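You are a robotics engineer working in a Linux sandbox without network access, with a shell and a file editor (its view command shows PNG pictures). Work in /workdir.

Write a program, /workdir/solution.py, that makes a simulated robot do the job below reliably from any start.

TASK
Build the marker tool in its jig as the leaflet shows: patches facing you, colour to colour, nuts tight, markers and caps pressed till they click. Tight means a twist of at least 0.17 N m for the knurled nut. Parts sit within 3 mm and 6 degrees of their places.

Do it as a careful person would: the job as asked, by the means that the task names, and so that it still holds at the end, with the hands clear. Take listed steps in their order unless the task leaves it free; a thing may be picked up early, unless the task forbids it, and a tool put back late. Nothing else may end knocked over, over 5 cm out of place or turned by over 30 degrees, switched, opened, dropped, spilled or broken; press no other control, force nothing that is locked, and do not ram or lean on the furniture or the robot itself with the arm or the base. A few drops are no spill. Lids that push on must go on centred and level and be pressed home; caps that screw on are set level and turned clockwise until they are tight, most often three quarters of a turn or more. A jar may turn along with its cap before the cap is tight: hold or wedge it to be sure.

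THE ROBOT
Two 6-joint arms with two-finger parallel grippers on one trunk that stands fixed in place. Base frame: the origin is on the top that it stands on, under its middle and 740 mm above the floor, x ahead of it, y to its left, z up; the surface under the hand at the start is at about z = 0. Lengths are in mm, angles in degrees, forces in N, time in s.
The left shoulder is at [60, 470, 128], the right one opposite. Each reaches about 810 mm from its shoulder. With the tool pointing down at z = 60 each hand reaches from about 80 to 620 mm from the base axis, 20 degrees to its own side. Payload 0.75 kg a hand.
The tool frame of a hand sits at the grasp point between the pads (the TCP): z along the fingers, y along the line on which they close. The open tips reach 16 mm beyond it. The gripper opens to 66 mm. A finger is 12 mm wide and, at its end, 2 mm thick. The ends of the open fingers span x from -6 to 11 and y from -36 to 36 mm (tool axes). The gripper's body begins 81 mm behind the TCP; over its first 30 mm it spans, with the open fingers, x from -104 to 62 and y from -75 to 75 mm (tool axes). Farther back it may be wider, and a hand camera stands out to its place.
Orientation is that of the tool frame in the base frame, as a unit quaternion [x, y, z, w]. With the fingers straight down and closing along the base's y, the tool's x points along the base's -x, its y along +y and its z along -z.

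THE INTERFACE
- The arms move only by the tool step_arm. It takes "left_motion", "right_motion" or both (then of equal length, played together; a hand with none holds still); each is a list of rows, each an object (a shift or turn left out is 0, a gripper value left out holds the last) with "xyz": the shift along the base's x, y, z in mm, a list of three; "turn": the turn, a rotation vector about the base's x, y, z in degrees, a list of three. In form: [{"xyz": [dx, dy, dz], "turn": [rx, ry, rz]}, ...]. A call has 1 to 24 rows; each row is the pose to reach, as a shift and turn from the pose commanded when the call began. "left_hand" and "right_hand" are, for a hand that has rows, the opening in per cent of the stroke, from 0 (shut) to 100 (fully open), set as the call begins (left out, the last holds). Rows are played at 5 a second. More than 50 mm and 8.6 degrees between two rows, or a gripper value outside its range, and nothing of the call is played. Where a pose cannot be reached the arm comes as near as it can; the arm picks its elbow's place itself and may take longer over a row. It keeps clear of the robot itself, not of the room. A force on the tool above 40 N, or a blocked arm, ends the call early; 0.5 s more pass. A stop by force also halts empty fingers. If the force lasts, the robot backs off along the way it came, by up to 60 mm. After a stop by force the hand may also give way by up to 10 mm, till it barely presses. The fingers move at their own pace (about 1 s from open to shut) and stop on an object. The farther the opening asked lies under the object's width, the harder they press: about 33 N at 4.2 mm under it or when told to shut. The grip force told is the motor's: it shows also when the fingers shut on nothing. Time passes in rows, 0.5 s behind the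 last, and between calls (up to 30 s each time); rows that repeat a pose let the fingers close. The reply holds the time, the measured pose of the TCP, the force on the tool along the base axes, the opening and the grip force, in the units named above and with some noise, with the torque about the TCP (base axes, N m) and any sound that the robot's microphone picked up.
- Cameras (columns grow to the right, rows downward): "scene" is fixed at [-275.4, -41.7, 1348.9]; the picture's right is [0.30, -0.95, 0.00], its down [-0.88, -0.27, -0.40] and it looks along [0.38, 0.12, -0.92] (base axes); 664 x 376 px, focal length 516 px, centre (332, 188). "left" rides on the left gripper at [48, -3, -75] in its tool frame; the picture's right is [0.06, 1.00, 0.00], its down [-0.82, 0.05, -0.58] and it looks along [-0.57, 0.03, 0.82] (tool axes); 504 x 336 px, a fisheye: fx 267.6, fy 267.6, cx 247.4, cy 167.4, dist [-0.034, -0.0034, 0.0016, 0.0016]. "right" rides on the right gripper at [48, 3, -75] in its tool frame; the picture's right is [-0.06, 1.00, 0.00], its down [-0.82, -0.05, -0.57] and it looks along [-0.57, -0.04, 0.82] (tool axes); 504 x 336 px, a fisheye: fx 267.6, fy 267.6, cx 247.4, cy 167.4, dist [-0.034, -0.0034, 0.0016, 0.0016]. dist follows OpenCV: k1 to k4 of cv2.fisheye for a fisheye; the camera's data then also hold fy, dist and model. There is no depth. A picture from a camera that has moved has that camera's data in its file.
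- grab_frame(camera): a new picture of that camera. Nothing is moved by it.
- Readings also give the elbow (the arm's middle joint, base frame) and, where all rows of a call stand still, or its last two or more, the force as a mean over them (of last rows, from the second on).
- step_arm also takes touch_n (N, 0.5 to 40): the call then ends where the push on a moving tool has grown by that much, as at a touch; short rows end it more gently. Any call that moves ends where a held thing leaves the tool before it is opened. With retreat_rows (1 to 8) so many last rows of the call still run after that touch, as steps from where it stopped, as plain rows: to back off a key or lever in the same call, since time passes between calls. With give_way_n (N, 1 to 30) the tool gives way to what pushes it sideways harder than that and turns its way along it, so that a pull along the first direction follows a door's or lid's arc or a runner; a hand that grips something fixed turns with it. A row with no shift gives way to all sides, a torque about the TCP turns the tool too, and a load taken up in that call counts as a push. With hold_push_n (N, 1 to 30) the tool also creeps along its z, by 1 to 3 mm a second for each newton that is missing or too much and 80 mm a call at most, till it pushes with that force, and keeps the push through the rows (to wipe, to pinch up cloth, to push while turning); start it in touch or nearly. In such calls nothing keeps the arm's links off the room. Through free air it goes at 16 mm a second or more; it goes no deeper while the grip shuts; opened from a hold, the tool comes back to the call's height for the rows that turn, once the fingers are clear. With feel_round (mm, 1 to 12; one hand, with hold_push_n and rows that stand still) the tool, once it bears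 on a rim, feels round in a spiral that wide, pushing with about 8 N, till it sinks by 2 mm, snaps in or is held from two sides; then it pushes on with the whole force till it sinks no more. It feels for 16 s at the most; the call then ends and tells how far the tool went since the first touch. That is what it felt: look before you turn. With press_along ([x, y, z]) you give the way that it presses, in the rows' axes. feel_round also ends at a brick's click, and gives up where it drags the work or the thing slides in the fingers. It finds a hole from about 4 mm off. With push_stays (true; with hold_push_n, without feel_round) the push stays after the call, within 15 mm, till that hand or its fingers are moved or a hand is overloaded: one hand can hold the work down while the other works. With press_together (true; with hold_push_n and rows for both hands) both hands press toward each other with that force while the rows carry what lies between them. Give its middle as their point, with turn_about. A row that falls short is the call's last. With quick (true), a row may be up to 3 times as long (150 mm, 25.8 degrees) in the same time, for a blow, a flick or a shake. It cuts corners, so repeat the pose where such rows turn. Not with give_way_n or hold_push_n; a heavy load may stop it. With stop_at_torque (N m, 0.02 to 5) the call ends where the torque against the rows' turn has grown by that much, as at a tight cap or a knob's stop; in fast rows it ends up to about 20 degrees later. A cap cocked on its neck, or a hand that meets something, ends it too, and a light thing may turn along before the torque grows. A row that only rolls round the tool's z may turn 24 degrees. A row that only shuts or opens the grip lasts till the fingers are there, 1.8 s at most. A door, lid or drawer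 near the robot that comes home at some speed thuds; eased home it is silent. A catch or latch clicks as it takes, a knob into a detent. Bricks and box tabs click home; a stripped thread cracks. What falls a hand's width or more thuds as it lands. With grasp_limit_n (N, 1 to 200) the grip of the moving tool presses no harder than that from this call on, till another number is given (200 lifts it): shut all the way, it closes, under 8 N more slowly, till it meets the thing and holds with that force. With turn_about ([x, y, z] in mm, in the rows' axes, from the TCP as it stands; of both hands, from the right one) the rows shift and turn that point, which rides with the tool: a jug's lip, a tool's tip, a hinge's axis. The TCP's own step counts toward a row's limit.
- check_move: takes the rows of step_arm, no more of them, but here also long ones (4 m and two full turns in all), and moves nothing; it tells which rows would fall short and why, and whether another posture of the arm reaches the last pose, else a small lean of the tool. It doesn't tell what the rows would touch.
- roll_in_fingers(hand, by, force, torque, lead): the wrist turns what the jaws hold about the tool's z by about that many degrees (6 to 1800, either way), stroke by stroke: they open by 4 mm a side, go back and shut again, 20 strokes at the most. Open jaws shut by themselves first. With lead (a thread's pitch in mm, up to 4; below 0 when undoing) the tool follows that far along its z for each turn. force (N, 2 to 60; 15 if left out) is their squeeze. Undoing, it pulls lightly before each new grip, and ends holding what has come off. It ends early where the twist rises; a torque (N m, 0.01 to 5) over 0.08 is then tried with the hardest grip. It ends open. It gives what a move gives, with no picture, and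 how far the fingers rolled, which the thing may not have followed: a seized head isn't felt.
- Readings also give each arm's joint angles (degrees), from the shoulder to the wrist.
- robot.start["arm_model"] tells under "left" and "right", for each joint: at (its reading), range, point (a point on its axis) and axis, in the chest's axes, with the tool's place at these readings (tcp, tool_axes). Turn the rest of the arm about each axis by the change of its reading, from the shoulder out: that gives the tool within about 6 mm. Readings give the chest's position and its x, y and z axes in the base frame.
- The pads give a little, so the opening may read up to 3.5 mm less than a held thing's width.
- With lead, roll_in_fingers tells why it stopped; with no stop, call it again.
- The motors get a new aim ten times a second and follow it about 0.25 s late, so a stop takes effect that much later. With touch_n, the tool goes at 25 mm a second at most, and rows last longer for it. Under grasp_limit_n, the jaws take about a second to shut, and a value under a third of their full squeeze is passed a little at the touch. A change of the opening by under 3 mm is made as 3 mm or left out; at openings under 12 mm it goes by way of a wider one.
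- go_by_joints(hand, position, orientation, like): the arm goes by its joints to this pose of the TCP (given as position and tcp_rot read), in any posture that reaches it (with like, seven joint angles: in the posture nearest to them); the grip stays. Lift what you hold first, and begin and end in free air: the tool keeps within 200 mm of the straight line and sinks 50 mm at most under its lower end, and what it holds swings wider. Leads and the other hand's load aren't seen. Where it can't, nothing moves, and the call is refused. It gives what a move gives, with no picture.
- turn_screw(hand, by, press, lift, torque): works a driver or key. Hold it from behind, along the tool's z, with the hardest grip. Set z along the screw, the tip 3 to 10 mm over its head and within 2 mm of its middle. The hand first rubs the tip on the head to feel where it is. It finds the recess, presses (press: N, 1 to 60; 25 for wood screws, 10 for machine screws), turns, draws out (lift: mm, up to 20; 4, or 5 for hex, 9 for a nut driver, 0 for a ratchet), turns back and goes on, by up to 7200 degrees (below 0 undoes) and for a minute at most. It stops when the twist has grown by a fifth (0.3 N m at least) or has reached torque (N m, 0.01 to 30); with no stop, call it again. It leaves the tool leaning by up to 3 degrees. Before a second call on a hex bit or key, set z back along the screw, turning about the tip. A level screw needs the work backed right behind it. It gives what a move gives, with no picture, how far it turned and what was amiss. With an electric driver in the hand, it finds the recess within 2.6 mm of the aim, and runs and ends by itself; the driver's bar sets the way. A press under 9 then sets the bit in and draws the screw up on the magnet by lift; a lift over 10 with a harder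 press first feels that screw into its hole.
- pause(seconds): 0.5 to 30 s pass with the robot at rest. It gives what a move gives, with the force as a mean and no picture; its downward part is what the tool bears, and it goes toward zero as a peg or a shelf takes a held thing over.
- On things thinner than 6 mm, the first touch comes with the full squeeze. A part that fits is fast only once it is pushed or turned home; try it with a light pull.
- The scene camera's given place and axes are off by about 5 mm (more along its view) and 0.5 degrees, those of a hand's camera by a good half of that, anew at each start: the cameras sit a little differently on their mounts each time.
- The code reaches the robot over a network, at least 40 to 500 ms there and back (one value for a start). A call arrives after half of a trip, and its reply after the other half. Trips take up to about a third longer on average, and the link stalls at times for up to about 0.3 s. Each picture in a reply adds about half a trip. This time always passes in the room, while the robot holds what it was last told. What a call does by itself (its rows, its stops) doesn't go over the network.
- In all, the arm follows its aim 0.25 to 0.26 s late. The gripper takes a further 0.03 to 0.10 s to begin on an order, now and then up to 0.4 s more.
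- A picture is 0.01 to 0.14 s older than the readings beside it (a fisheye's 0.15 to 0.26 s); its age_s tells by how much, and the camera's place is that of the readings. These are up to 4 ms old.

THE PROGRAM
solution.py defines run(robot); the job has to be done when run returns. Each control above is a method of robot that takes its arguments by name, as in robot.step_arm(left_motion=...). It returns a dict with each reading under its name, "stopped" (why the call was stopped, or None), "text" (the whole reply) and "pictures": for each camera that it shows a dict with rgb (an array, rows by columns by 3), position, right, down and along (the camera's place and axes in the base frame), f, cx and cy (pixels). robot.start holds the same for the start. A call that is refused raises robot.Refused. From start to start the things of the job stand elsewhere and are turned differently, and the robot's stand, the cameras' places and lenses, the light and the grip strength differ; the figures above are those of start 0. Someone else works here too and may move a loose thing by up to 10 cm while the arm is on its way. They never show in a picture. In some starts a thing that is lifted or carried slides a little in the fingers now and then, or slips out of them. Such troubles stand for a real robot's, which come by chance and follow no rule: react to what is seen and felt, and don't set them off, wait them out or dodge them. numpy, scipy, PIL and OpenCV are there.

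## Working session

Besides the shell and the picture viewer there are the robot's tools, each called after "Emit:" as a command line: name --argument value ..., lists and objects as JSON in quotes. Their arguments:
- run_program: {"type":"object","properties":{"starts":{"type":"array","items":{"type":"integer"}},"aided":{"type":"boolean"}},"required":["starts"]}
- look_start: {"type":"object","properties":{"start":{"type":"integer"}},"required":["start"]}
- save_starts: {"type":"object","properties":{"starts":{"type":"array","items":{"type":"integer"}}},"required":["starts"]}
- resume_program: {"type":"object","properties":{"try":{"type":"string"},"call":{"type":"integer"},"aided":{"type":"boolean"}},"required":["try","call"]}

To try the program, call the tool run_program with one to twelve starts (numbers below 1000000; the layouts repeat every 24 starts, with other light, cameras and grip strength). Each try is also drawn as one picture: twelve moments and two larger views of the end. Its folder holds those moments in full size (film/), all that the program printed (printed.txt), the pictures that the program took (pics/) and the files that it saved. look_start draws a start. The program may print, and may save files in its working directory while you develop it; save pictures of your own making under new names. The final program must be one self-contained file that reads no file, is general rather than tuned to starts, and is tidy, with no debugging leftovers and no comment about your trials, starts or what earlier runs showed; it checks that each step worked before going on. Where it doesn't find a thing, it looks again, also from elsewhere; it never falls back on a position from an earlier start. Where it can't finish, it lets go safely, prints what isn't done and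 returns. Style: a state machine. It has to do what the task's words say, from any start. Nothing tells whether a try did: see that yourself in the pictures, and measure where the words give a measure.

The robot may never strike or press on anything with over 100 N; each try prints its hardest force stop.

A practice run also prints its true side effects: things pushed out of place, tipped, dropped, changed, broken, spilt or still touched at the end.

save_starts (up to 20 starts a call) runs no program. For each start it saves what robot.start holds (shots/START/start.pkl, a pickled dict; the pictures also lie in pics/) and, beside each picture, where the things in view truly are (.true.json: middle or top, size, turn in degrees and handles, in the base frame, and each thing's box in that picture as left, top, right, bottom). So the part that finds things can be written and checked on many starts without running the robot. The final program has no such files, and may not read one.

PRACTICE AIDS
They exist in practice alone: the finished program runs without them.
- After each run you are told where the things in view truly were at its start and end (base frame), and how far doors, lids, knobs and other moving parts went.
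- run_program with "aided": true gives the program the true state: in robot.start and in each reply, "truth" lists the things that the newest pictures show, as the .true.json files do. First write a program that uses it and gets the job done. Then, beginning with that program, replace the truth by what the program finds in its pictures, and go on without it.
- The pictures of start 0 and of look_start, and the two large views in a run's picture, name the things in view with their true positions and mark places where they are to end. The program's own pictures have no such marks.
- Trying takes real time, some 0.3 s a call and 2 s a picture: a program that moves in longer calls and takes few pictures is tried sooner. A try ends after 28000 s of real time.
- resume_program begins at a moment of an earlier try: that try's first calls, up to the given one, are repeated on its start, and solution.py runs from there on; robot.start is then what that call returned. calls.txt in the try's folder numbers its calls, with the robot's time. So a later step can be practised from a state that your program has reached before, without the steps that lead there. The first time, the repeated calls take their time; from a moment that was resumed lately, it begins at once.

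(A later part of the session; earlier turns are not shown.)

```bash
cd /workdir; wc -l src/*.py dev/*.py; cat src/a_core.py src/b_arm.py
```

```text
   215 src/a_core.py
   132 src/b_arm.py
   189 src/c_view.py
   131 src/d_shapes.py
   113 src/e_fit.py
    40 src/f_parts.py
   106 src/g_room.py
   328 src/h_find.py
   125 src/i_grasp.py
   101 src/k_cell.py
    62 dev/ba.py
     5 dev/build.py
    16 dev/cam0.py
    38 dev/dims.py
    12 dev/e1.py
    48 dev/e2.py
    21 dev/e3.py
    44 dev/e4.py
    10 dev/e5.py
    37 dev/fitk.py
    25 dev/harness.py
    27 dev/kin0.py
    74 dev/lib0.py
    20 dev/mont.py
    58 dev/off.py
    25 dev/ortho.py
  1275 dev/prog.py
   391 dev/t.py
     6 dev/t1.py
    12 dev/t10.py
    34 dev/t11.py
     3 dev/t12.py
    10 dev/t13.py
    26 dev/t14.py
    20 dev/t15.py
    13 dev/t16.py
    16 dev/t17.py
     9 dev/t18.py
     7 dev/t2.py
     5 dev/t3.py
    18 dev/t4.py
    14 dev/t5.py
    19 dev/t6.py
    28 dev/t7.py
    24 dev/t8.py
     6 dev/t9.py
     7 dev/truth.py
     5 dev/wd.py
    47 dev/xlib.py
  3997 total
import itertools
import math

import cv2
import numpy as np
from scipy import ndimage
from scipy.spatial.transform import Rotation

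cv2.setNumThreads(1)

# ------------------------------------------------------------------ geometry
# Lengths are in mm and angles in degrees; a pose is a 4 x 4 matrix.

EX, EY, EZ = np.eye(3)


class Trouble(Exception):
    """A step did not work out and may be tried again."""


def unit(v):
    v = np.asarray(v, float)
    return v / (np.linalg.norm(v, axis=-1, keepdims=True) + 1e-12)


def norm(v):
    return float(np.linalg.norm(v))


def wrap(angle, period=360.0):
    return (angle + period / 2) % period - period / 2


def heading(angle):
    return np.array([math.cos(math.radians(angle)), math.sin(math.radians(angle)), 0.0])


def azimuth(v):
    return math.degrees(math.atan2(v[1], v[0]))


def angle_between(a, b):
    return math.degrees(math.atan2(norm(np.cross(a, b)), float(np.dot(a, b))))


def turn(vector):
    """Rotation matrix of a rotation vector."""
    return cv2.Rodrigues(np.radians(np.asarray(vector, float)))[0]


def turn_of(R):
    """Rotation vector of a rotation matrix."""
    return Rotation.from_matrix(R).as_rotvec(degrees=True)


def turn_onto(a, b):
    """The least rotation that takes direction a to direction b."""
    axis = np.cross(a, b)
    if norm(axis) < 1e-9:
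        axis = np.cross(a, EX if abs(a[0]) < 0.9 else EY)
    return turn(unit(axis) * angle_between(a, b))


def pose(p=(0, 0, 0), R=None):
    T = np.eye(4)
    T[:3, 3] = p
    if R is not None:
        T[:3, :3] = R
    return T


def flat_pose(x, y, z=0.0, yaw=0.0):
    return pose((x, y, z), turn(EZ * yaw))


def inverse(T):
    return pose(-T[:3, :3].T @ T[:3, 3], T[:3, :3].T)


def place(T, points):
    return np.asarray(points, float) @ T[:3, :3].T + T[:3, 3]


def shifted(T, shift):
    return pose(T[:3, 3] + shift, T[:3, :3])


def twisted(T, twist, about=None):
    """T shifted by twist[:3] and turned by twist[3:] about a point."""
    about = T[:3, 3] if about is None else about
    R = turn(twist[3:])
    return pose(about + R @ (T[:3, 3] - about) + twist[:3], R @ T[:3, :3])


def twist_between(A, B):
    return np.r_[B[:3, 3] - A[:3, 3], turn_of(B[:3, :3] @ A[:3, :3].T)]


def yaw_of(T):
    return azimuth(T[:3, 0])


def tool_turn(look, lean=0.0, toward=None):
    """Fingers down with the camera looking along a heading, then leant toward a heading."""
    toward = look if toward is None else toward
    down = np.c_[-heading(look), heading(look + 90), -EZ]
    return turn(-lean * heading(toward + 90)) @ down


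# ---------------------------------------------------------------- kinematics

UPPER_ARM = np.array([60.0, 0.0, 300.0])
FOREARM, HAND = 300.0, 200.0
TOOL_AXES = np.array([[0, 0, 1.0], [0, 1, 0], [-1, 0, 0]])
JOINT_RANGE = np.array([[-175, 175], [-104, 70], [18, 178], [-175, 175], [-105, 126], [-175, 175.0]])
FRICTION_LAG = np.array([0.22, 0.95, 0.42, 0.16, 0.24, 0.2])


def about(axis, angle):
    c, s = math.cos(math.radians(angle)), math.sin(math.radians(angle))
    if axis == 0:
        return np.array([[1, 0, 0], [0, c, -s], [0, s, c]])
    if axis == 1:
        return np.array([[c, 0, s], [0, 1, 0], [-s, 0, c]])
    return np.array([[c, -s, 0], [s, c, 0], [0, 0, 1]])


class Linkage:
    """An arm's nominal kinematics, and the corrections that make them true.

    The corrections are six joint offsets, a shift and a turn of the camera on
    its mount (tool axes) and a shift of the arm's base.
    """

    def __init__(self, side):
        self.sign = -1.0 if side == "left" else 1.0
        self.shoulder = np.array([60.0, -470.0 * self.sign, 127.8])
        along = np.array([0, 0, 1.0]) @ about(1, 35.0)
        self.mount = pose((48.0, 3.0 * self.sign, -75.0),
                          about(2, 3.5 * self.sign) @ np.c_[EY, np.cross(along, EY), along])
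        self.fix = np.zeros(15)

    def chain(self, q):
        """The tool's pose, and a point on each joint's axis with its direction."""
        g = self.sign
        R1 = about(2, g * q[0])
        R2 = R1 @ about(1, q[1])
        R3 = R2 @ about(1, q[2] - 90)
        R4 = R3 @ about(0, g * q[3])
        R5 = R4 @ about(1, q[4])
        R6 = R5 @ about(0, g * q[5])
        elbow = self.shoulder + R2 @ UPPER_ARM
        wrist = elbow + R3[:, 0] * FOREARM
        points = np.array([self.shoulder, self.shoulder, elbow, wrist, wrist, wrist])
        axes = np.array([g * EZ, R1[:, 1], R1[:, 1], g * R3[:, 0], R4[:, 1], g * R5[:, 0]])
        return pose(wrist + R6[:, 0] * HAND, R6 @ TOOL_AXES), points, axes

    def nominal(self, q):
        return self.chain(q)[0]

    def jacobian(self, q, point):
        """Shift of a point and turn of the tool for a degree of each joint."""
        _, points, axes = self.chain(q)
        return np.vstack([np.radians(np.cross(axes, point - points)).T, axes.T])

    def refine(self, q, T):
        """The joint angles next to q that give the nominal pose T."""
        for _ in range(2):
            now = self.nominal(q)
            J = self.jacobian(q, now[:3, 3])
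            q = q + np.linalg.solve(J.T @ J + 1e-3 * np.eye(6), J.T @ twist_between(now, T))
        return q

    def tool(self, q):
        return shifted(self.nominal(q + self.fix[:6]), self.fix[12:])

    def true_mount(self):
        return twisted(self.mount, self.fix[6:12])

    def camera(self, q):
        return self.tool(q) @ self.true_mount()

    def camera_jacobian(self, q):
        """Twist of the camera about its own place for each correction."""
        tool = self.tool(q)
        J = np.zeros((6, 15))
        J[:, :6] = self.jacobian(q + self.fix[:6], (tool @ self.true_mount())[:3, 3] - self.fix[12:])
        J[:3, 6:9] = J[3:, 9:12] = tool[:3, :3]
        J[:3, 12:] = np.eye(3)
        return J

    def solutions(self, T, margin=3.0):
        """All joint readings within range at which the tool truly has the pose T."""
        g, upper = self.sign, norm(UPPER_ARM)
        w = T[:3, 3] - self.fix[12:] - T[:3, 2] * HAND - self.shoulder
        d, flat = norm(w), math.hypot(w[0], w[1])
        if not 40 < d < upper + FOREARM - 0.5:
            return []
        crook = math.degrees(math.atan2(UPPER_ARM[0], UPPER_ARM[2]))
        rise = math.atan2(w[2], flat) + math.acos((upper ** 2 + d * d - FOREARM ** 2) / (2 * upper * d))
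        q2 = 90 - math.degrees(rise) - crook
        q3 = 180 + crook - math.degrees(math.acos((upper ** 2 + FOREARM ** 2 - d * d) / (2 * upper * FOREARM)))
        M = (about(2, azimuth(w)) @ about(1, q2 + q3 - 90)).T @ T[:3, :3] @ TOOL_AXES.T
        q5 = math.degrees(math.acos(min(1.0, max(-1.0, M[0, 0]))))
        q4, q6 = azimuth((-M[2, 0], M[1, 0])), azimuth((M[0, 2], M[0, 1]))
        found = []
        for a, b, c in ((q4, q5, q6), (q4 + 180, -q5, q6 + 180)):
            q = np.array([g * azimuth(w), q2, q3, wrap(g * a), b, wrap(g * c)]) - self.fix[:6]
            if np.all(q > JOINT_RANGE[:, 0] + margin) and np.all(q < JOINT_RANGE[:, 1] - margin):
                found.append(q)
        return found

    def solve(self, T, near, margin=1.0):
        found = self.solutions(T, margin)
        return min(found, key=lambda q: norm(q - near)) if found else None


# -------------------------------------------------------------------- motion

class Arm(Linkage):
    """Moves one arm in true coordinates, making up for its joints' friction."""

    def __init__(self, cell, side):
        super().__init__(side)
        self.cell, self.side = cell, side
        self.lag = np.array([-FRICTION_LAG, FRICTION_LAG])
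        self.way = np.zeros(6, int)
        self.reading_bias, self.cast = [], np.zeros(2, np.float32)
        self.q = self.width = self.force = self.torque = self.read = None
        self.take(cell.robot.start)
        self.aim, self.aim_q = self.read, self.q.copy()
        self.opening, self.load, self.hold = 100.0, None, None

    def take(self, reply):
        get = lambda name: reply[f"{self.side}_{name}"]
        self.read = pose(get("position"), Rotation.from_quat(get("tcp_rot")).as_matrix())
        self.q = self.refine(np.delete(np.array(get("joint angles"), float), 2), self.read)
        self.width = get("width")
        self.force = np.array(reply.get(f"{self.side}_mean force", get("force")))
        self.torque = np.array(get("ft_torque"))

    @property
    def T(self):
        return self.tool(self.q)

    def forget_aim(self):
        """After a stop the robot aims at the pose that it measures."""
        self.aim, self.aim_q = self.read, self.q.copy()

    def rows(self, poses):
        twists = [twist_between(self.aim, T) for T in poses]
        return [{"xyz": t[:3].tolist(), "turn": t[3:].tolist()} for t in twists]

    def play(self, aims, width=None, **options):
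        """Commands joint aims as they are, row by row. Returns the last reply."""
        if width is not None:
            self.opening = float(np.clip(width / 0.66, 0, 100))
            options[f"{self.side}_hand"] = self.opening
        reply = None
        for first in range(0, len(aims), 24):
            part = aims[first:first + 24]
            poses = [self.nominal(q) for q in part]
            reply = self.cell.call("step_arm", **{f"{self.side}_motion": self.rows(poses)}, **options)
            if reply["stopped"] or "out of reach" in reply["text"]:
                self.forget_aim()
                reply["stopped"] = reply["stopped"] or "out of reach"
                break
            self.aim, self.aim_q = poses[-1], part[-1]
        return reply

    def subdivide(self, aims, speed):
        """Joint aims with rows put in so that no step is longer than speed allows."""
        out, last = [], self.aim_q
        for q in aims:
            fine = [self.nominal(last + (q - last) * t) for t in np.linspace(0, 1, 5)]
            steps = [twist_between(a, b) for a, b in zip(fine, fine[1:])]
            need = 4 * max(max(norm(s[:3]) / speed, norm(s[3:]) / 7.6) for s in steps)
            count = max(1, math.ceil(max(need, np.abs(q - last).max() / 12)))
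            out += [last + (q - last) * (i + 1) / count for i in range(count)]
            last = q
        return out

    def lead(self, path):
        """The aims that bring the joints along a path in spite of their friction."""
        aims, last, lead = [], self.q, self.aim_q - self.q
        for q in path:
            moving = np.abs(q - last) > 0.04
            self.way = np.where(moving, q > last, self.way)
            lead = np.where(moving, self.lag[self.way, np.arange(6)], lead)
            last = np.where(moving, q, last)
            aims.append(last + lead)
        return aims

    def follow(self, path, speed=42.0, rest=1, free=True, width=None, **options):
        """Goes through joint readings. In free air it learns how far the joints trail."""
        before = self.q if len(path) < 2 else path[-2]
        aims = self.subdivide(self.lead(path), speed)
        start = self.q.copy()
        reply = self.play(aims + aims[-1:] * rest, width, **options)
        if reply["stopped"]:
            if free:
                raise Trouble(f"the {self.side} arm was stopped: {reply['stopped']}")
            return reply
        if free and rest:
            moved = (np.abs(self.q - start) > 0.12) & (np.abs(path[-1] - before) > 0.04)
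            joints = np.nonzero(moved)[0]
            change = (self.aim_q - self.q)[joints] - self.lag[self.way[joints], joints]
            self.lag[self.way[joints], joints] += 0.6 * change
            self.lag[1 - self.way[joints], joints] += 0.3 * change
        return reply

    def line(self, T, start=None, step=20.0):
        """Joint readings along the straight line to T, or None where there are none."""
        q = self.q if start is None else start
        first = self.tool(q)
        twist = twist_between(first, T)
        count = max(1, math.ceil(max(norm(twist[:3]) / step, norm(twist[3:]) / 6)))
        path = []
        for i in range(count):
            new = self.solve(twisted(first, twist * (i + 1) / count), q)
            if new is None or np.abs(new - q).max() > 45:
                return None
            path.append(new)
            q = new
        return path

    def move(self, T, speed=30.0, **options):
        path = self.line(T, step=0.8 * speed)
        if path is None:
            raise Trouble(f"the {self.side} arm has no straight way")
        return self.follow(path, speed + 14, **options)

    def miss(self, T, point=(0, 0, 0)):
        """How far a point of the tool is from where it would be with the tool at T."""
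        return place(T, point) - place(self.T, point)

    def settle(self, T, point=(0, 0, 0), side=0.5, height=1.0, tries=6):
        """Corrects the pose until the tool's point is within the given bounds."""
        for _ in range(tries):
            miss = self.miss(T, point)
            if norm(miss[:2]) < side and abs(miss[2]) < height and norm(twist_between(self.T, T)[3:]) < 1.0:
                return True
            self.move(T)
        return False

    def grip(self, width, rows=1, **options):
        return self.play([self.aim_q] * rows, width, **options)
```

```bash
cd /workdir; cat src/c_view.py src/d_shapes.py
```

```text
# ------------------------------------------------------------------ pictures

class View:
    """A picture of a hand's fisheye camera, with the camera's true pose."""

    def __init__(self, arm, picture):
        self.arm, self.width, self.rgb = arm, arm.width, picture["rgb"]
        self.f, self.centre = picture["f"], np.array([picture["cx"], picture["cy"]])
        self.dist = np.asarray(picture["dist"], float)
        u, _, vt = np.linalg.svd(np.c_[picture["right"], picture["down"], picture["along"]])
        self.told = pose(picture["position"], u @ vt) @ inverse(arm.mount)
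        self.near = arm.q.copy()
        arm.reading_bias.append(place(inverse(arm.read), self.told[:3, 3]))
        self.q = self.T = self.tool = None
        self.cache = {}
        self.locate()

    def locate(self):
        self.q = self.arm.refine(self.near, self.told @ pose(-np.median(self.arm.reading_bias, axis=0)))
        self.set_pose(self.arm.camera(self.q))

    def set_pose(self, T):
        self.T, self.tool = T, T @ inverse(self.arm.true_mount())

    @property
    def eye(self):
        return self.T[:3, 3]

    def stretch(self, theta):
        t2, k = theta * theta, self.dist
        return 1 + t2 * (k[0] + t2 * (k[1] + t2 * (k[2] + t2 * k[3])))

    def pixels(self, local):
        """Where points given in the camera's axes show."""
        r = np.hypot(local[..., 0], local[..., 1]) + 1e-9
        theta = np.minimum(np.arctan2(r, local[..., 2]), 1.6)
        return self.centre + local[..., :2] * (self.f * theta * self.stretch(theta) / r)[..., None]

    def project(self, points):
        return self.pixels((np.asarray(points, float) - self.eye) @ self.T[:3, :3])

    def local_rays(self, uv):
        xy = (np.asarray(uv, float) - self.centre) / self.f
        r = np.hypot(xy[..., 0], xy[..., 1]) + 1e-12
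        theta = r
        for _ in range(5):
            theta = r / self.stretch(theta)
        return np.concatenate([xy * (np.sin(theta) / r)[..., None], np.cos(theta)[..., None]], -1)

    def rays(self, uv):
        return self.local_rays(uv) @ self.T[:3, :3].T

    def on_level(self, uv, z):
        rays = self.rays(uv)
        return self.eye + rays * ((z - self.eye[2]) / np.minimum(rays[..., 2], -1e-3))[..., None]

    def lens_mask(self):
        v, u = np.indices(self.rgb.shape[:2])
        return np.hypot(u - self.centre[0], v - self.centre[1]) < 1.03 * self.f


def sample(image, uv, interpolation=cv2.INTER_LINEAR):
    """An image's values at any array of pixel places; zero outside it."""
    flat = np.asarray(uv, np.float32).reshape(-1, 2)
    count = len(flat)
    flat = np.concatenate([flat, np.zeros((1024 - count % 1024, 2), np.float32)]).reshape(-1, 1024, 2)
    values = cv2.remap(image, flat, None, interpolation)
    return values.reshape((-1,) + image.shape[2:])[:count].reshape(np.shape(uv)[:-1] + image.shape[2:])


# --------------------------------------------------------------- calibration

FIX_SPREAD = np.array([1.0, 0.6, 0.8, 2, 2, 2.5, 3, 3, 3, 0.3, 0.3, 0.1, 4, 4, 3])
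VIEW_SPREAD = np.array([0.35, 0.35, 0.35, 0.08, 0.08, 0.08])


def find_features(views):
    """Each view's SIFT features, leaving out the fingers, which are dark in all views."""
    sift, found = cv2.SIFT_create(nfeatures=1100, contrastThreshold=0.01), []
    for view in views:
        same = np.array([v.rgb.max(2) for v in views if v.arm is view.arm])
        light = np.percentile(same, 80, axis=0)
        mask = cv2.erode((light > 0.5 * np.percentile(light, 80)).astype(np.uint8), np.ones((9, 9)))
        keys, marks = sift.detectAndCompute(cv2.cvtColor(view.rgb, cv2.COLOR_RGB2GRAY), mask)
        found.append((np.array([k.pt for k in keys]) - 0.25, np.sqrt(marks / marks.sum(1, keepdims=True))))
    return found


def match_pair(a, b, features_a, features_b, slack):
    """Pairs of features that look alike and whose rays meet, within slack radians, over the bench."""
    rays_a, rays_b, base = a.rays(features_a[0]), b.rays(features_b[0]), b.eye - a.eye
    alike = features_a[1] @ features_b[1].T
    if slack < 0.02:
        alike = np.where(np.abs(unit(np.cross(base, rays_a)) @ rays_b.T) < 2 * slack, alike, 0.0)
    i, j = np.arange(len(alike)), alike.argmax(1)
    second, best = np.sqrt(np.maximum(2 - 2 * np.partition(alike, -2, axis=1)[:, -2:], 0)).T
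    keep = (best < 0.8 * second) & (best < 0.45) & (alike.argmax(0)[j] == i)
    i, j = i[keep], j[keep]
    normal = np.cross(rays_a[i], rays_b[j])
    sine = np.linalg.norm(normal, axis=1) + 1e-9
    far_a, far_b = ((np.cross(base, r) * normal).sum(1) / sine ** 2 for r in (rays_b[j], rays_a[i]))
    height = a.eye[2] + far_a * rays_a[i, 2]
    keep = ((np.minimum(far_a, far_b) > 100) & (far_a < 900) & (np.abs(height - 120) < 160 + 600 * slack)
            & (np.abs(normal @ base) / sine < slack * np.maximum(far_a, far_b)))
    return i[keep], j[keep]


def link_tracks(views, features, slack):
    """Rows of (view, track, u, v) for the features that several views share."""
    parent = {}

    def root(key):
        while parent.setdefault(key, key) != key:
            key = parent[key]
        return key

    for m, n in itertools.combinations(range(len(views)), 2):
        for i, j in zip(*match_pair(views[m], views[n], features[m], features[n], slack)):
            parent[root((m, i))] = root((n, j))
    tracks = {}
    for key in list(parent):
        tracks.setdefault(root(key), []).append(key)
    tracks = [t for t in tracks.values() if len(t) > 2 and len({m for m, _ in t}) == len(t)]
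    return np.array([(m, k, *features[m][0][i]) for k, t in enumerate(tracks) for m, i in t])


def adjust_bundle(arms, views, seen, scales):
    """Fits the arms' corrections to the tracks. Returns the well seen points."""
    which, track, uv = seen[:, 0].astype(int), seen[:, 1].astype(int), seen[:, 2:]
    count, points_count, lens = len(views), track.max() + 1, views[0]
    size = 15 * len(arms) + 6 * count
    spread = np.r_[np.tile(FIX_SPREAD, len(arms)), np.tile(VIEW_SPREAD, count)]
    own, points = np.zeros((count, 6)), None
    for scale in scales:
        poses = np.array([twisted(v.arm.camera(v.q), t) for v, t in zip(views, own)])
        R, eye = poses[which, :3, :3], poses[which, :3, 3]
        if points is None:
            rays = np.einsum("nij,nj->ni", R, lens.local_rays(uv))
            across = np.eye(3) - rays[:, :, None] * rays[:, None]
            A, b = np.zeros((points_count, 3, 3)) + 1e-6 * np.eye(3), np.zeros((points_count, 3))
            np.add.at(A, track, across)
            np.add.at(b, track, np.einsum("nij,nj->ni", across, eye))
            points = np.linalg.solve(A, b[..., None])[..., 0]
        reach = points[track] - eye
        local = np.einsum("nji,nj->ni", R, reach)
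        error = lens.pixels(local) - uv
        by_point = np.stack([(lens.pixels(local + 1e-3 * R[:, k]) - uv - error) * 1e3 for k in range(3)], -1)
        by_view = np.concatenate([-by_point, np.radians(np.cross(by_point, reach[:, None]))], -1)
        weight = 4 / scale ** 2 / (1 + (error ** 2).sum(1) / scale ** 2) ** 2
        weigh = lambda A, B: weight[:, None, None] * (A.transpose(0, 2, 1) @ B)
        U, V = np.zeros((count, 6, 6)), np.zeros((points_count, 3, 3)) + 1e-5 * np.eye(3)
        W = np.zeros((count, points_count, 6, 3))
        pull_view, pull_point = np.zeros((count, 6, 1)), np.zeros((points_count, 3, 1))
        np.add.at(U, which, weigh(by_view, by_view))
        np.add.at(V, track, weigh(by_point, by_point))
        np.add.at(pull_view, which, weigh(by_view, error[..., None]))
        np.add.at(pull_point, track, weigh(by_point, error[..., None]))
        W[which, track] = weigh(by_view, by_point)
        V = np.linalg.inv(V)
        Y = (W @ V).transpose(0, 2, 1, 3).reshape(6 * count, -1)
        W = W.transpose(0, 2, 1, 3).reshape(6 * count, -1)
        S, chain = -Y @ W.T, np.c_[np.zeros((6 * count, size - 6 * count)), np.eye(6 * count)]
        for n, view in enumerate(views):
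            rows, first = slice(6 * n, 6 * n + 6), 15 * arms.index(view.arm)
            S[rows, rows] += U[n]
            chain[rows, first:first + 15] = view.arm.camera_jacobian(view.q)
        now = np.concatenate([arm.fix for arm in arms] + [own.ravel()])
        step = -np.linalg.solve(chain.T @ S @ chain + np.diag(spread ** -2.0),
                                chain.T @ (pull_view.ravel() - Y @ pull_point.ravel()) + now / spread ** 2)
        points -= (V @ (pull_point + (W.T @ (chain @ step)).reshape(-1, 3, 1)))[..., 0]
        for n, arm in enumerate(arms):
            arm.fix += step[15 * n:15 * n + 15]
        own += step[15 * len(arms):].reshape(-1, 6)
    for view, twist in zip(views, own):
        view.set_pose(twisted(view.arm.camera(view.q), twist))
    good = np.hypot(*error.T) < 1.2
    print(len(seen), good.sum(), np.bincount(which[good], minlength=count), np.sqrt((own ** 2).mean(0)).round(2))  # DEV
    return points[np.bincount(track[good], minlength=points_count) > 2]


def calibrate(arms, views):
    """Finds both arms' corrections from views of the bench. Returns points of the scene."""
    for view in views:
        view.locate()
    features = find_features(views)
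    adjust_bundle(arms, views, link_tracks(views, features, 0.1), [24] * 2 + [12] * 2 + [6] * 3 + [3] * 3 + [1.5] * 3)
    return adjust_bundle(arms, views, link_tracks(views, features, 0.008), [3] * 2 + [1.5] * 3 + [1.0] * 3)


# -------------------------------------------------------------------- shapes

EDGE_STEP = 1.0


def stroke(a, b):
    """Points and directions along a straight edge."""
    a, b = np.array(a, float), np.array(b, float)
    count = max(1, round(norm(b - a) / EDGE_STEP))
    return np.c_[a + (b - a) * ((np.arange(count) + 0.5) / count)[:, None], np.tile(unit(b - a), (count, 1))]


def ring(z, r, x=0.0, y=0.0):
    a = np.linspace(0, 2 * np.pi, max(12, round(2 * np.pi * r / EDGE_STEP)), endpoint=False)
    return np.c_[x + r * np.cos(a), y + r * np.sin(a), z + 0 * a, -np.sin(a), np.cos(a), 0 * a]


def outline(*corners):
    return np.vstack([stroke(a, b) for a, b in zip(corners, corners[1:] + corners[:1])])


def box_edges(x0, x1, y0, y1, z0, z1):
    corners = [(x0, y0), (x1, y0), (x1, y1), (x0, y1)]
    return np.vstack([outline(*[(x, y, z) for x, y in corners]) for z in (z0, z1)]
                     + [stroke((x, y, z0), (x, y, z1)) for x, y in corners])


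class Shape:
    """Boxes (x0, x1, y0, y1, z0, z1), cylinders (x, y, z0, z1, r) and further edges drawn on them."""

    def __init__(self, boxes=(), rounds=(), marks=(), clear=False):
        self.boxes = np.array(boxes, float).reshape(-1, 3, 2)
        self.rounds = np.array(rounds, float).reshape(-1, 5)
        self.clear = clear
        edges = [box_edges(*b) for b in boxes] + [ring(z, r, x, y) for x, y, z0, z1, r in rounds for z in (z0, z1)]
        edges = np.vstack(edges)
        side = unit(np.cross(edges[:, 3:], np.where(np.abs(edges[:, 5:]) > 0.5, EX, EZ)))
        up = np.cross(edges[:, 3:], side)
        inside = sum(self.distance(edges[:, :3] + 0.2 * (a * side + b * up)) < 0 for a in (-1, 1) for b in (-1, 1))
        self.edges = np.vstack([edges[(inside % 2 == 1) & (not clear)]] + list(marks))
        self.middle = (edges[:, :3].min(0) + edges[:, :3].max(0)) / 2
        self.radius = np.linalg.norm(edges[:, :3] - self.middle, axis=1).max()
        self.hull = edges[inside < 4][::5, :3]
        self.rims = edges[::3, :3]

    def distance(self, points):
        """Signed distance of points from the solid."""
        p, parts = points[..., None, :], []
        if len(self.boxes):
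            out = np.maximum(self.boxes[..., 0] - p, p - self.boxes[..., 1])
            parts.append(np.sqrt((np.maximum(out, 0) ** 2).sum(-1)) + np.minimum(out.max(-1), 0))
        if len(self.rounds):
            x, y, z0, z1, r = self.rounds.T
            a, b = np.hypot(p[..., 0] - x, p[..., 1] - y) - r, np.maximum(z0 - p[..., 2], p[..., 2] - z1)
            parts.append(np.hypot(np.maximum(a, 0), np.maximum(b, 0)) + np.minimum(np.maximum(a, b), 0))
        return np.concatenate(parts, -1).min(-1)

    def hides(self, eye, points, margin=-0.3):
        """Whether the solid, grown by a margin, stands between an eye and each point."""
        hidden = np.zeros(len(points), bool)
        if self.clear:
            return hidden
        d = (points - eye + 1e-7)[:, None]
        if len(self.boxes):
            a, b = (self.boxes[..., 0] - margin - eye) / d, (self.boxes[..., 1] + margin - eye) / d
            first, last = np.minimum(a, b).max(-1), np.maximum(a, b).min(-1)
            hidden |= ((first < last) & (first < 1) & (last > 0)).any(1)
        if len(self.rounds):
            x, y, z0, z1, r = self.rounds.T
            ex, ey, dx, dy, dz = eye[0] - x, eye[1] - y, d[..., 0], d[..., 1], d[..., 2]
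            dd = dx * dx + dy * dy
            mid = -(ex * dx + ey * dy) / dd
            half = np.sqrt(np.maximum(mid * mid - (ex * ex + ey * ey - (r + margin) ** 2) / dd, 0))
            a, b = (z0 - margin - eye[2]) / dz, (z1 + margin - eye[2]) / dz
            first, last = np.maximum(mid - half, np.minimum(a, b)), np.minimum(mid + half, np.maximum(a, b))
            hidden |= ((first < last) & (first < 1) & (last > 0)).any(1)
        return hidden

    def seen_edges(self, eye, stride=1):
        """The edges and the outlines of the cylinders that an eye can see."""
        edges = [self.edges]
        for x, y, z0, z1, r in self.rounds:
            far, toward = math.hypot(eye[0] - x, eye[1] - y), math.atan2(eye[1] - y, eye[0] - x)
            for a in (toward + math.acos(r / far), toward - math.acos(r / far)) if far > 1.5 * r else ():
                edges.append(stroke(*[(x + r * math.cos(a), y + r * math.sin(a), z) for z in (z0, z1)]))
        edges = np.vstack(edges)[::stride]
        return edges[~self.hides(eye, edges[:, :3])]


def turned_shape(*steps, marks=()):
    """A part turned about its z axis, from steps (z0, z1, r)."""
    return Shape(rounds=[(0, 0, *step) for step in steps], marks=marks)


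class Thing:
    def __init__(self, kind, shape, T=None, colour=None):
        self.kind, self.shape, self.T, self.colour = kind, shape, T, colour

    def __str__(self):
        return f"{self.colour} {self.kind}" if self.colour else self.kind

    @property
    def middle(self):
        return place(self.T, self.shape.middle)

    @property
    def axis(self):
        return self.T[:3, 2]

    def distance(self, points):
        return self.shape.distance(place(inverse(self.T), points))

    def hides(self, eye, points, margin=1.0):
        back = inverse(self.T)
        return self.shape.hides(place(back, eye), place(back, points), margin)


# The hand, in the tool's axes. A finger's sections: z, x from, x to, inner face, outer face.
FINGER = np.array([[15.5, -2.5, 9, 0, 2], [-30, -20, 21, 1.5, 22], [-55, -30, 30, 3, 24], [-80, -22, 22, 3, 24]])
HAND_BALLS = np.array([(x, y, -94, 19) for x in (-18, 12) for y in range(-60, 61, 20)]
                      + [(50, 0, -79, 14), (-86, 0, -108, 29), (-66, 0, -110, 29), (0, 0, -125, 34),
                         (0, -22, -160, 40), (0, 22, -160, 40), (0, 0, -200, 48)], float)


def finger_points(width, heights, across=(0, 0.5, 1)):
    """Points on both fingers' faces."""
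    x0, x1, inner, outer = (np.interp(-np.asarray(heights), -FINGER[:, 0], FINGER[:, k]) for k in (1, 2, 3, 4))
    return np.array([np.vstack([np.c_[x0 + t * (x1 - x0), side * (width / 2 + face), heights]
                                for t in across for face in (inner, outer)]) for side in (-1, 1)])
```

```bash
cd /workdir; cat src/e_fit.py src/f_parts.py src/g_room.py
```

```text
# ------------------------------------------------------------- fitting edges

def open_mask(view):
    """The pixels that show neither the fingers nor the lens's rim."""
    if "open" not in view.cache:
        mask = view.lens_mask().astype(np.uint8)
        back = inverse(view.arm.true_mount())
        for finger in finger_points(view.width, np.linspace(15.5, -68, 20), (0, 0.5, 1)):
            uv = view.pixels(place(back, finger))
            for a in range(19):
                cv2.fillConvexPoly(mask, cv2.convexHull(np.vstack([uv[a::20], uv[a + 1::20]]).astype(np.int32)), 0)
        view.cache["open"] = cv2.erode(mask, np.ones((7, 7)), borderType=cv2.BORDER_CONSTANT, borderValue=0)
    return view.cache["open"]


def in_sight(view, points, others=(), margin=1.0):
    """Where points show in a view, and which of them nothing hides."""
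    uv = view.project(points)
    seen = sample(open_mask(view), uv, cv2.INTER_NEAREST) > 0
    for other in others:
        if seen.any() and lies_between(other, view.eye, points[seen]):
            seen[seen] = ~other.hides(view.eye, points[seen], margin)
    return uv, seen


def lies_between(thing, eye, points):
    reach, to = points - eye, thing.middle - eye
    along = np.clip(reach @ to / (reach ** 2).sum(1), 0, 1)
    return ((reach * along[:, None] - to) ** 2).sum(1).min() < (thing.shape.radius + 3) ** 2


def edge_map(view, blur=0.0):
    """How strong an edge each pixel has, in units of the grain, as a vector of twice its direction."""
    if ("edges", 0.0) not in view.cache:
        rgb = view.rgb.astype(np.float32)
        grey = rgb.mean(2, keepdims=True)
        image = cv2.GaussianBlur(grey + 1.6 * (rgb - grey), (0, 0), 0.7)
        gx, gy = cv2.Scharr(image, -1, 1, 0), cv2.Scharr(image, -1, 0, 1)
        field = np.dstack([(gx * gx - gy * gy).sum(2), 2 * (gx * gy).sum(2)])
        grain = np.percentile(np.hypot(field[..., 0], field[..., 1])[open_mask(view) > 0], 35)
        view.cache["edges", 0.0] = field / np.float32(grain)
    if ("edges", blur) not in view.cache:
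        field = cv2.GaussianBlur(view.cache["edges", 0.0], (0, 0), 0.8)
        field *= (open_mask(view) / (np.hypot(field[..., 0], field[..., 1]) + 8))[..., None]
        view.cache["edges", blur] = cv2.GaussianBlur(field, (0, 0), blur)
    return view.cache["edges", blur]


def edge_samples(view, shape, T, others=(), spacing=2.5):
    """A shape's visible edge points: where they are, where they show, and the normals there."""
    eye = place(inverse(T), view.eye)
    edges = shape.seen_edges(eye, max(1, int(spacing * norm(eye - shape.middle) / view.f / EDGE_STEP)))
    points = place(T, edges[:, :3])
    uv, seen = in_sight(view, points, others)
    points, uv = points[seen], uv[seen]
    along = view.project(points + 0.1 * edges[seen, 3:] @ T[:3, :3].T) - uv
    long = np.hypot(*along.T) > 0.03 * view.f / norm(eye - shape.middle)
    return points[long], uv[long], unit(along[long, ::-1] * (1, -1))


def across(field, uv, normals):
    """The strength of the edges at uv that lie across the normals."""
    values = sample(field, uv)
    nx, ny = normals[..., 0], normals[..., 1]
    return values[..., 0] * (nx * nx - ny * ny) + values[..., 1] * 2 * nx * ny


def nearest_edges(view, uv, normals, reach, wire=False):
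    """For each sample, the distance along its normal to the likeliest edge, and how clear that is."""
    steps = np.arange(-math.ceil(2 * reach) - 2, math.ceil(2 * reach) + 3.0)
    places = uv[:, None] + steps[:, None] * normals[:, None]
    along = normals[:, None, ::-1] * (1.0, -1.0)
    strength = np.maximum(sum(across(edge_map(view), places + k * along, normals[:, None]) for k in (-1, 0, 1)) / 3, 0)
    if wire:
        strength = ndimage.gaussian_filter1d(strength, 1.3, axis=1)
    strength = np.sqrt(strength) * sample(open_mask(view), places, cv2.INTER_NEAREST)
    before, here, after = strength[:, :-2], strength[:, 1:-1], strength[:, 2:]
    peak = (here >= before) & (here > after)
    offset = steps[1:-1] + np.clip(0.5 * (after - before) / np.maximum(2 * here - before - after, 1e-6), -0.5, 0.5)
    clear = peak * here ** 2 / (here ** 2 + 10) * (0.5 + 0.5 * here / (here.max(1, keepdims=True) + 1e-6))
    best = (np.arange(len(uv)), (clear * np.exp(-0.5 * (offset / reach) ** 2)).argmax(1))
    return offset[best], clear[best]


def fit_edges(shape, T, views, spread, others=(), reaches=(4, 3, 2, 1.5, 1, 1), axes=None, about=None):
    """Moves a shape from T until its edges lie on those of the views.

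    spread is how far T may be off: shift and turn about the given axes.
    Returns the pose, and the share of its edges that were found.
    """
    axes = np.kron(np.eye(2), np.eye(3) if axes is None else axes)
    about = place(T, shape.middle if about is None else about)
    first, moved, share = T, np.zeros(6), 0.0
    for reach in reaches:
        A, b = np.diag(np.asarray(spread, float) ** -2), -moved / np.square(spread)
        found = count = 0
        for view in views:
            points, uv, normals = edge_samples(view, shape, T, others)
            if len(points) < 4:
                continue
            offset, clear = nearest_edges(view, uv, normals, reach, shape.clear)
            shift = np.stack([((view.project(points + 0.01 * e) - uv) * normals).sum(1) * 100 for e in np.eye(3)], 1)
            J = np.c_[shift, np.radians(np.cross(points - about - axes[:3, :3] @ moved[:3], shift))] @ axes
            weight = clear / (1 + (offset / reach) ** 2) ** 2
            weight *= 2 / reach / (1 + weight.sum() / 150)
            A += J.T @ (J * weight[:, None])
            b += J.T @ (weight * offset)
            found, count = found + (clear * np.exp(-0.5 * (offset / 0.9) ** 2)).sum(), count + len(points)
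        moved += np.linalg.solve(A, b)
        T, share = twisted(first, axes @ moved, about), found / (count + 10)
    return T, share


# --------------------------------------------------------------------- parts

COLOURS = ("orange", "purple", "teal")
ROUND = ("spring", "plunger", "nut", "marker", "cap")
BORES, STUDS = (-30.0, 0.0, 30.0), (-66.0, 66.0)
HOUSING_TOP, PLATE_TOP, SEAT = 80.0, 90.0, 10.0


def jig_shape():
    boxes = [(-109.5, 109.5, -44, 44, 0, 10)]
    for side in (-1, 1):
        span = lambda a, b: sorted((side * a, side * b))
        boxes += [(*span(56, 85), -23.8, 23.8, 10, 74.7), (*span(78.3, 85), -23.8, 23.8, 74.7, 84.5),
                  (*span(56, 78.3), -23.8, -17.4, 74.7, 84.5), (*span(56, 78.3), 17.4, 23.8, 74.7, 84.5)]
    return Shape(boxes, marks=[ring(10, 4.7, x, y) for x in (-98, 98) for y in (-33, 33)])


def patch(x):
    return outline(*[(x + dx, -17, z) for dx, z in ((-11.4, 51.3), (11.4, 51.3), (11.4, 75.7), (-11.4, 75.7))])


SHAPES = {
    "jig": jig_shape(),
    "marker rack": Shape([(-85, 85, -85, 25, 0, 8.5), (-75, 75, -16, 16, 8.5, 40.5)],
                         [(x, -62, 8.5, 23.5, 4.9) for x in (-52, 0, 52)]),
    "plate rack": Shape([(-90, 90, -90.5, 28.6, 0, 8), (-49, -42, -23, 23, 8, 16), (42, 49, -23, 23, 8, 16)],
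                        [(x, -62.6, 8, 20.3, 6.4) for x in (-55, 0, 55)]),
    "housing": Shape([(-78, 78, -17, 17, 64.7, 80), (-46.5, 46.5, -17, 17, 8.3, 64.7)],
                     [(0, 0, 0, 3, 30)] + [(x, 0, 80, 98, 2.3) for x in STUDS],
                     [ring(80, 11.25, x) for x in BORES] + [patch(x) for x in BORES]),
    "plate": Shape([(-78, 78, -17, 17, 0, 10)], (),
                   [ring(10, 10.2, x) for x in BORES] + [ring(10, 3.5, x) for x in STUDS]),
    "spring": Shape(rounds=[(0, 0, 0, 30, 10.2)], marks=[ring(0, 10.2), ring(30, 10.2)], clear=True),
    "plunger": turned_shape((2, 34.5, 10.95), (34.5, 50, 9), marks=[ring(50, 6.1)]),
    "nut": turned_shape((4, 16, 11.6), marks=[ring(16, 3.2)]),
    "marker": turned_shape((0, 84.5, 5.7), (84.5, 86.3, 7), (86.3, 107.6, 5), (107.6, 117, 2.5), (117, 122, 1.8)),
    "cap": turned_shape((0, 48.8, 7.6), marks=[ring(0, 5.8)]),
}


# ------------------------------------------------------------- keeping clear

FINGER_STATIONS = np.array([15.5, 10, 4, -3, -11, -20, -30, -42, -55, -72])
STRAYS = 40.0


def body_balls(arm, q, width):
    """Balls (x, y, z, radius) that cover an arm with its hand. The fingers are points and come first."""
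    T, points, axes = arm.chain(q + arm.fix[:6])
    fingers = finger_points(width, FINGER_STATIONS).reshape(-1, 3)
    hand = np.vstack([np.c_[fingers, np.zeros(len(fingers))], HAND_BALLS])
    hand[:, :3] = place(T, hand[:, :3])
    shoulder, elbow, wrist = points[1:4]
    corner = shoulder + turn(-axes[1] * 11.31) @ (elbow - shoulder) * 0.98
    links = [(*(elbow + t * (wrist - elbow)), 36) for t in np.linspace(0.1, 0.9, 6)]
    links += [(*(p + side * 33 * axes[1]), 24) for p in (corner, elbow) for side in (-1, 1)]
    return np.vstack([hand, links]) + np.r_[arm.fix[12:], 0]


def fixed_things():
    """The robot's pole and the arms' feet."""
    foot = turned_shape((0, 22, 112), (22, 150, 66))
    return [Thing("pole", turned_shape((0, 900, 52)), pose()),
            Thing("foot", foot, pose((60, 470, 0))), Thing("foot", foot, pose((60, -470, 0)))]


class Room:
    """What the hands have to keep clear of."""

    def __init__(self):
        self.things = fixed_things()
        self.wall = 595.0

    def standing(self, *skip):
        return [t for t in self.things if t.T is not None and t not in skip]

    def gaps(self, balls, skip=()):
        """Each ball's distance from the nearest thing, up to 40 mm."""
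        centres, radii = balls[:, :3], balls[:, 3]
        gaps = np.minimum(self.wall - centres[:, 1] - radii, 40.0)
        things = self.standing(*skip)
        middles, sizes = np.array([t.middle for t in things]), np.array([t.shape.radius for t in things])
        near = np.linalg.norm(centres - middles[:, None], axis=2) < sizes[:, None] + radii + 40
        for thing, which in zip(things, near):
            if which.any():
                gaps[which] = np.minimum(gaps[which], thing.distance(centres[which]) - radii[which])
        return gaps

    def clearance(self, arm, q, width):
        """How far an arm and its load are from everything, and from the layer where strays may lie."""
        balls = body_balls(arm, q, width)
        if arm.load is not None:
            hull = place(arm.tool(q) @ arm.hold, arm.load.shape.hull)
            balls = np.vstack([balls, np.c_[hull, np.zeros(len(hull))]])
        return min(self.gaps(balls, [arm.load]).min(), (balls[:, 2] - balls[:, 3]).min() - STRAYS)

    def leg_is_free(self, arm, a, b, width, needs):
        """Whether the joints can go straight from a to b. needs gives the room wanted at a point."""
        ends = arm.tool(a)[:3, 3], arm.tool(b)[:3, 3]
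        count = math.ceil(max(norm(ends[0] - ends[1]) / 18, np.abs(b - a).max() / 5, 1))
        for i in sorted(range(1, count + 1), key=lambda i: -(i & -i)):
            q = a + (b - a) * i / count
            if self.clearance(arm, q, width) < needs(q):
                return False
        return True

    def way(self, arm, goal, width):
        """Joint readings that lead to the goal through free air, or None."""
        start = arm.q
        ends = [(arm.tool(q), self.clearance(arm, q, width)) for q in (start, goal)]

        def needs(q):
            at = arm.tool(q)[:3, 3]
            return min([18.0] + [room - 2 + 0.12 * norm(at - T[:3, 3]) for T, room in ends])

        def detours(q):
            T = arm.tool(q)
            out = unit((T[:3, 3] - arm.shoulder) * (1, 1, 0))
            for up, away in ((50, 0), (110, 0), (60, 60), (60, -60), (170, 0), (130, 110), (130, -110), (0, 90)):
                new = arm.solve(shifted(T, up * EZ + away * out), q)
                if new is not None and self.clearance(arm, new, width) >= needs(new):
                    yield new

        known = {}

        def free(a, b):
            key = a.tobytes() + b.tobytes()
            if key not in known:
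                known[key] = self.leg_is_free(arm, a, b, width, needs)
            return known[key]

        if free(start, goal):
            return [goal]
        firsts = [q for q in detours(start) if free(start, q)]
        lasts = [q for q in detours(goal) if free(q, goal)]
        middles = list(detours((start + goal) / 2))
        middles += [np.r_[max(q[0], 20), -5, 85, 0, 90, q[5]] for q in (start, goal, (start + goal) / 2)]
        ways = [[q] for q in firsts + lasts + middles] + [[a, b] for a in firsts for b in lasts]
        ways += [[a, m, b] for a in firsts[:2] for m in middles[-3:] for b in lasts[:2]]
        length = lambda way: np.abs(np.diff([start, *way, goal], axis=0)[:, :5]).sum() + 15 * len(way)
        for way in sorted(ways, key=length):
            if all(free(a, b) for a, b in zip([start] + way, way + [goal])):
                return way + [goal]
        return None
```

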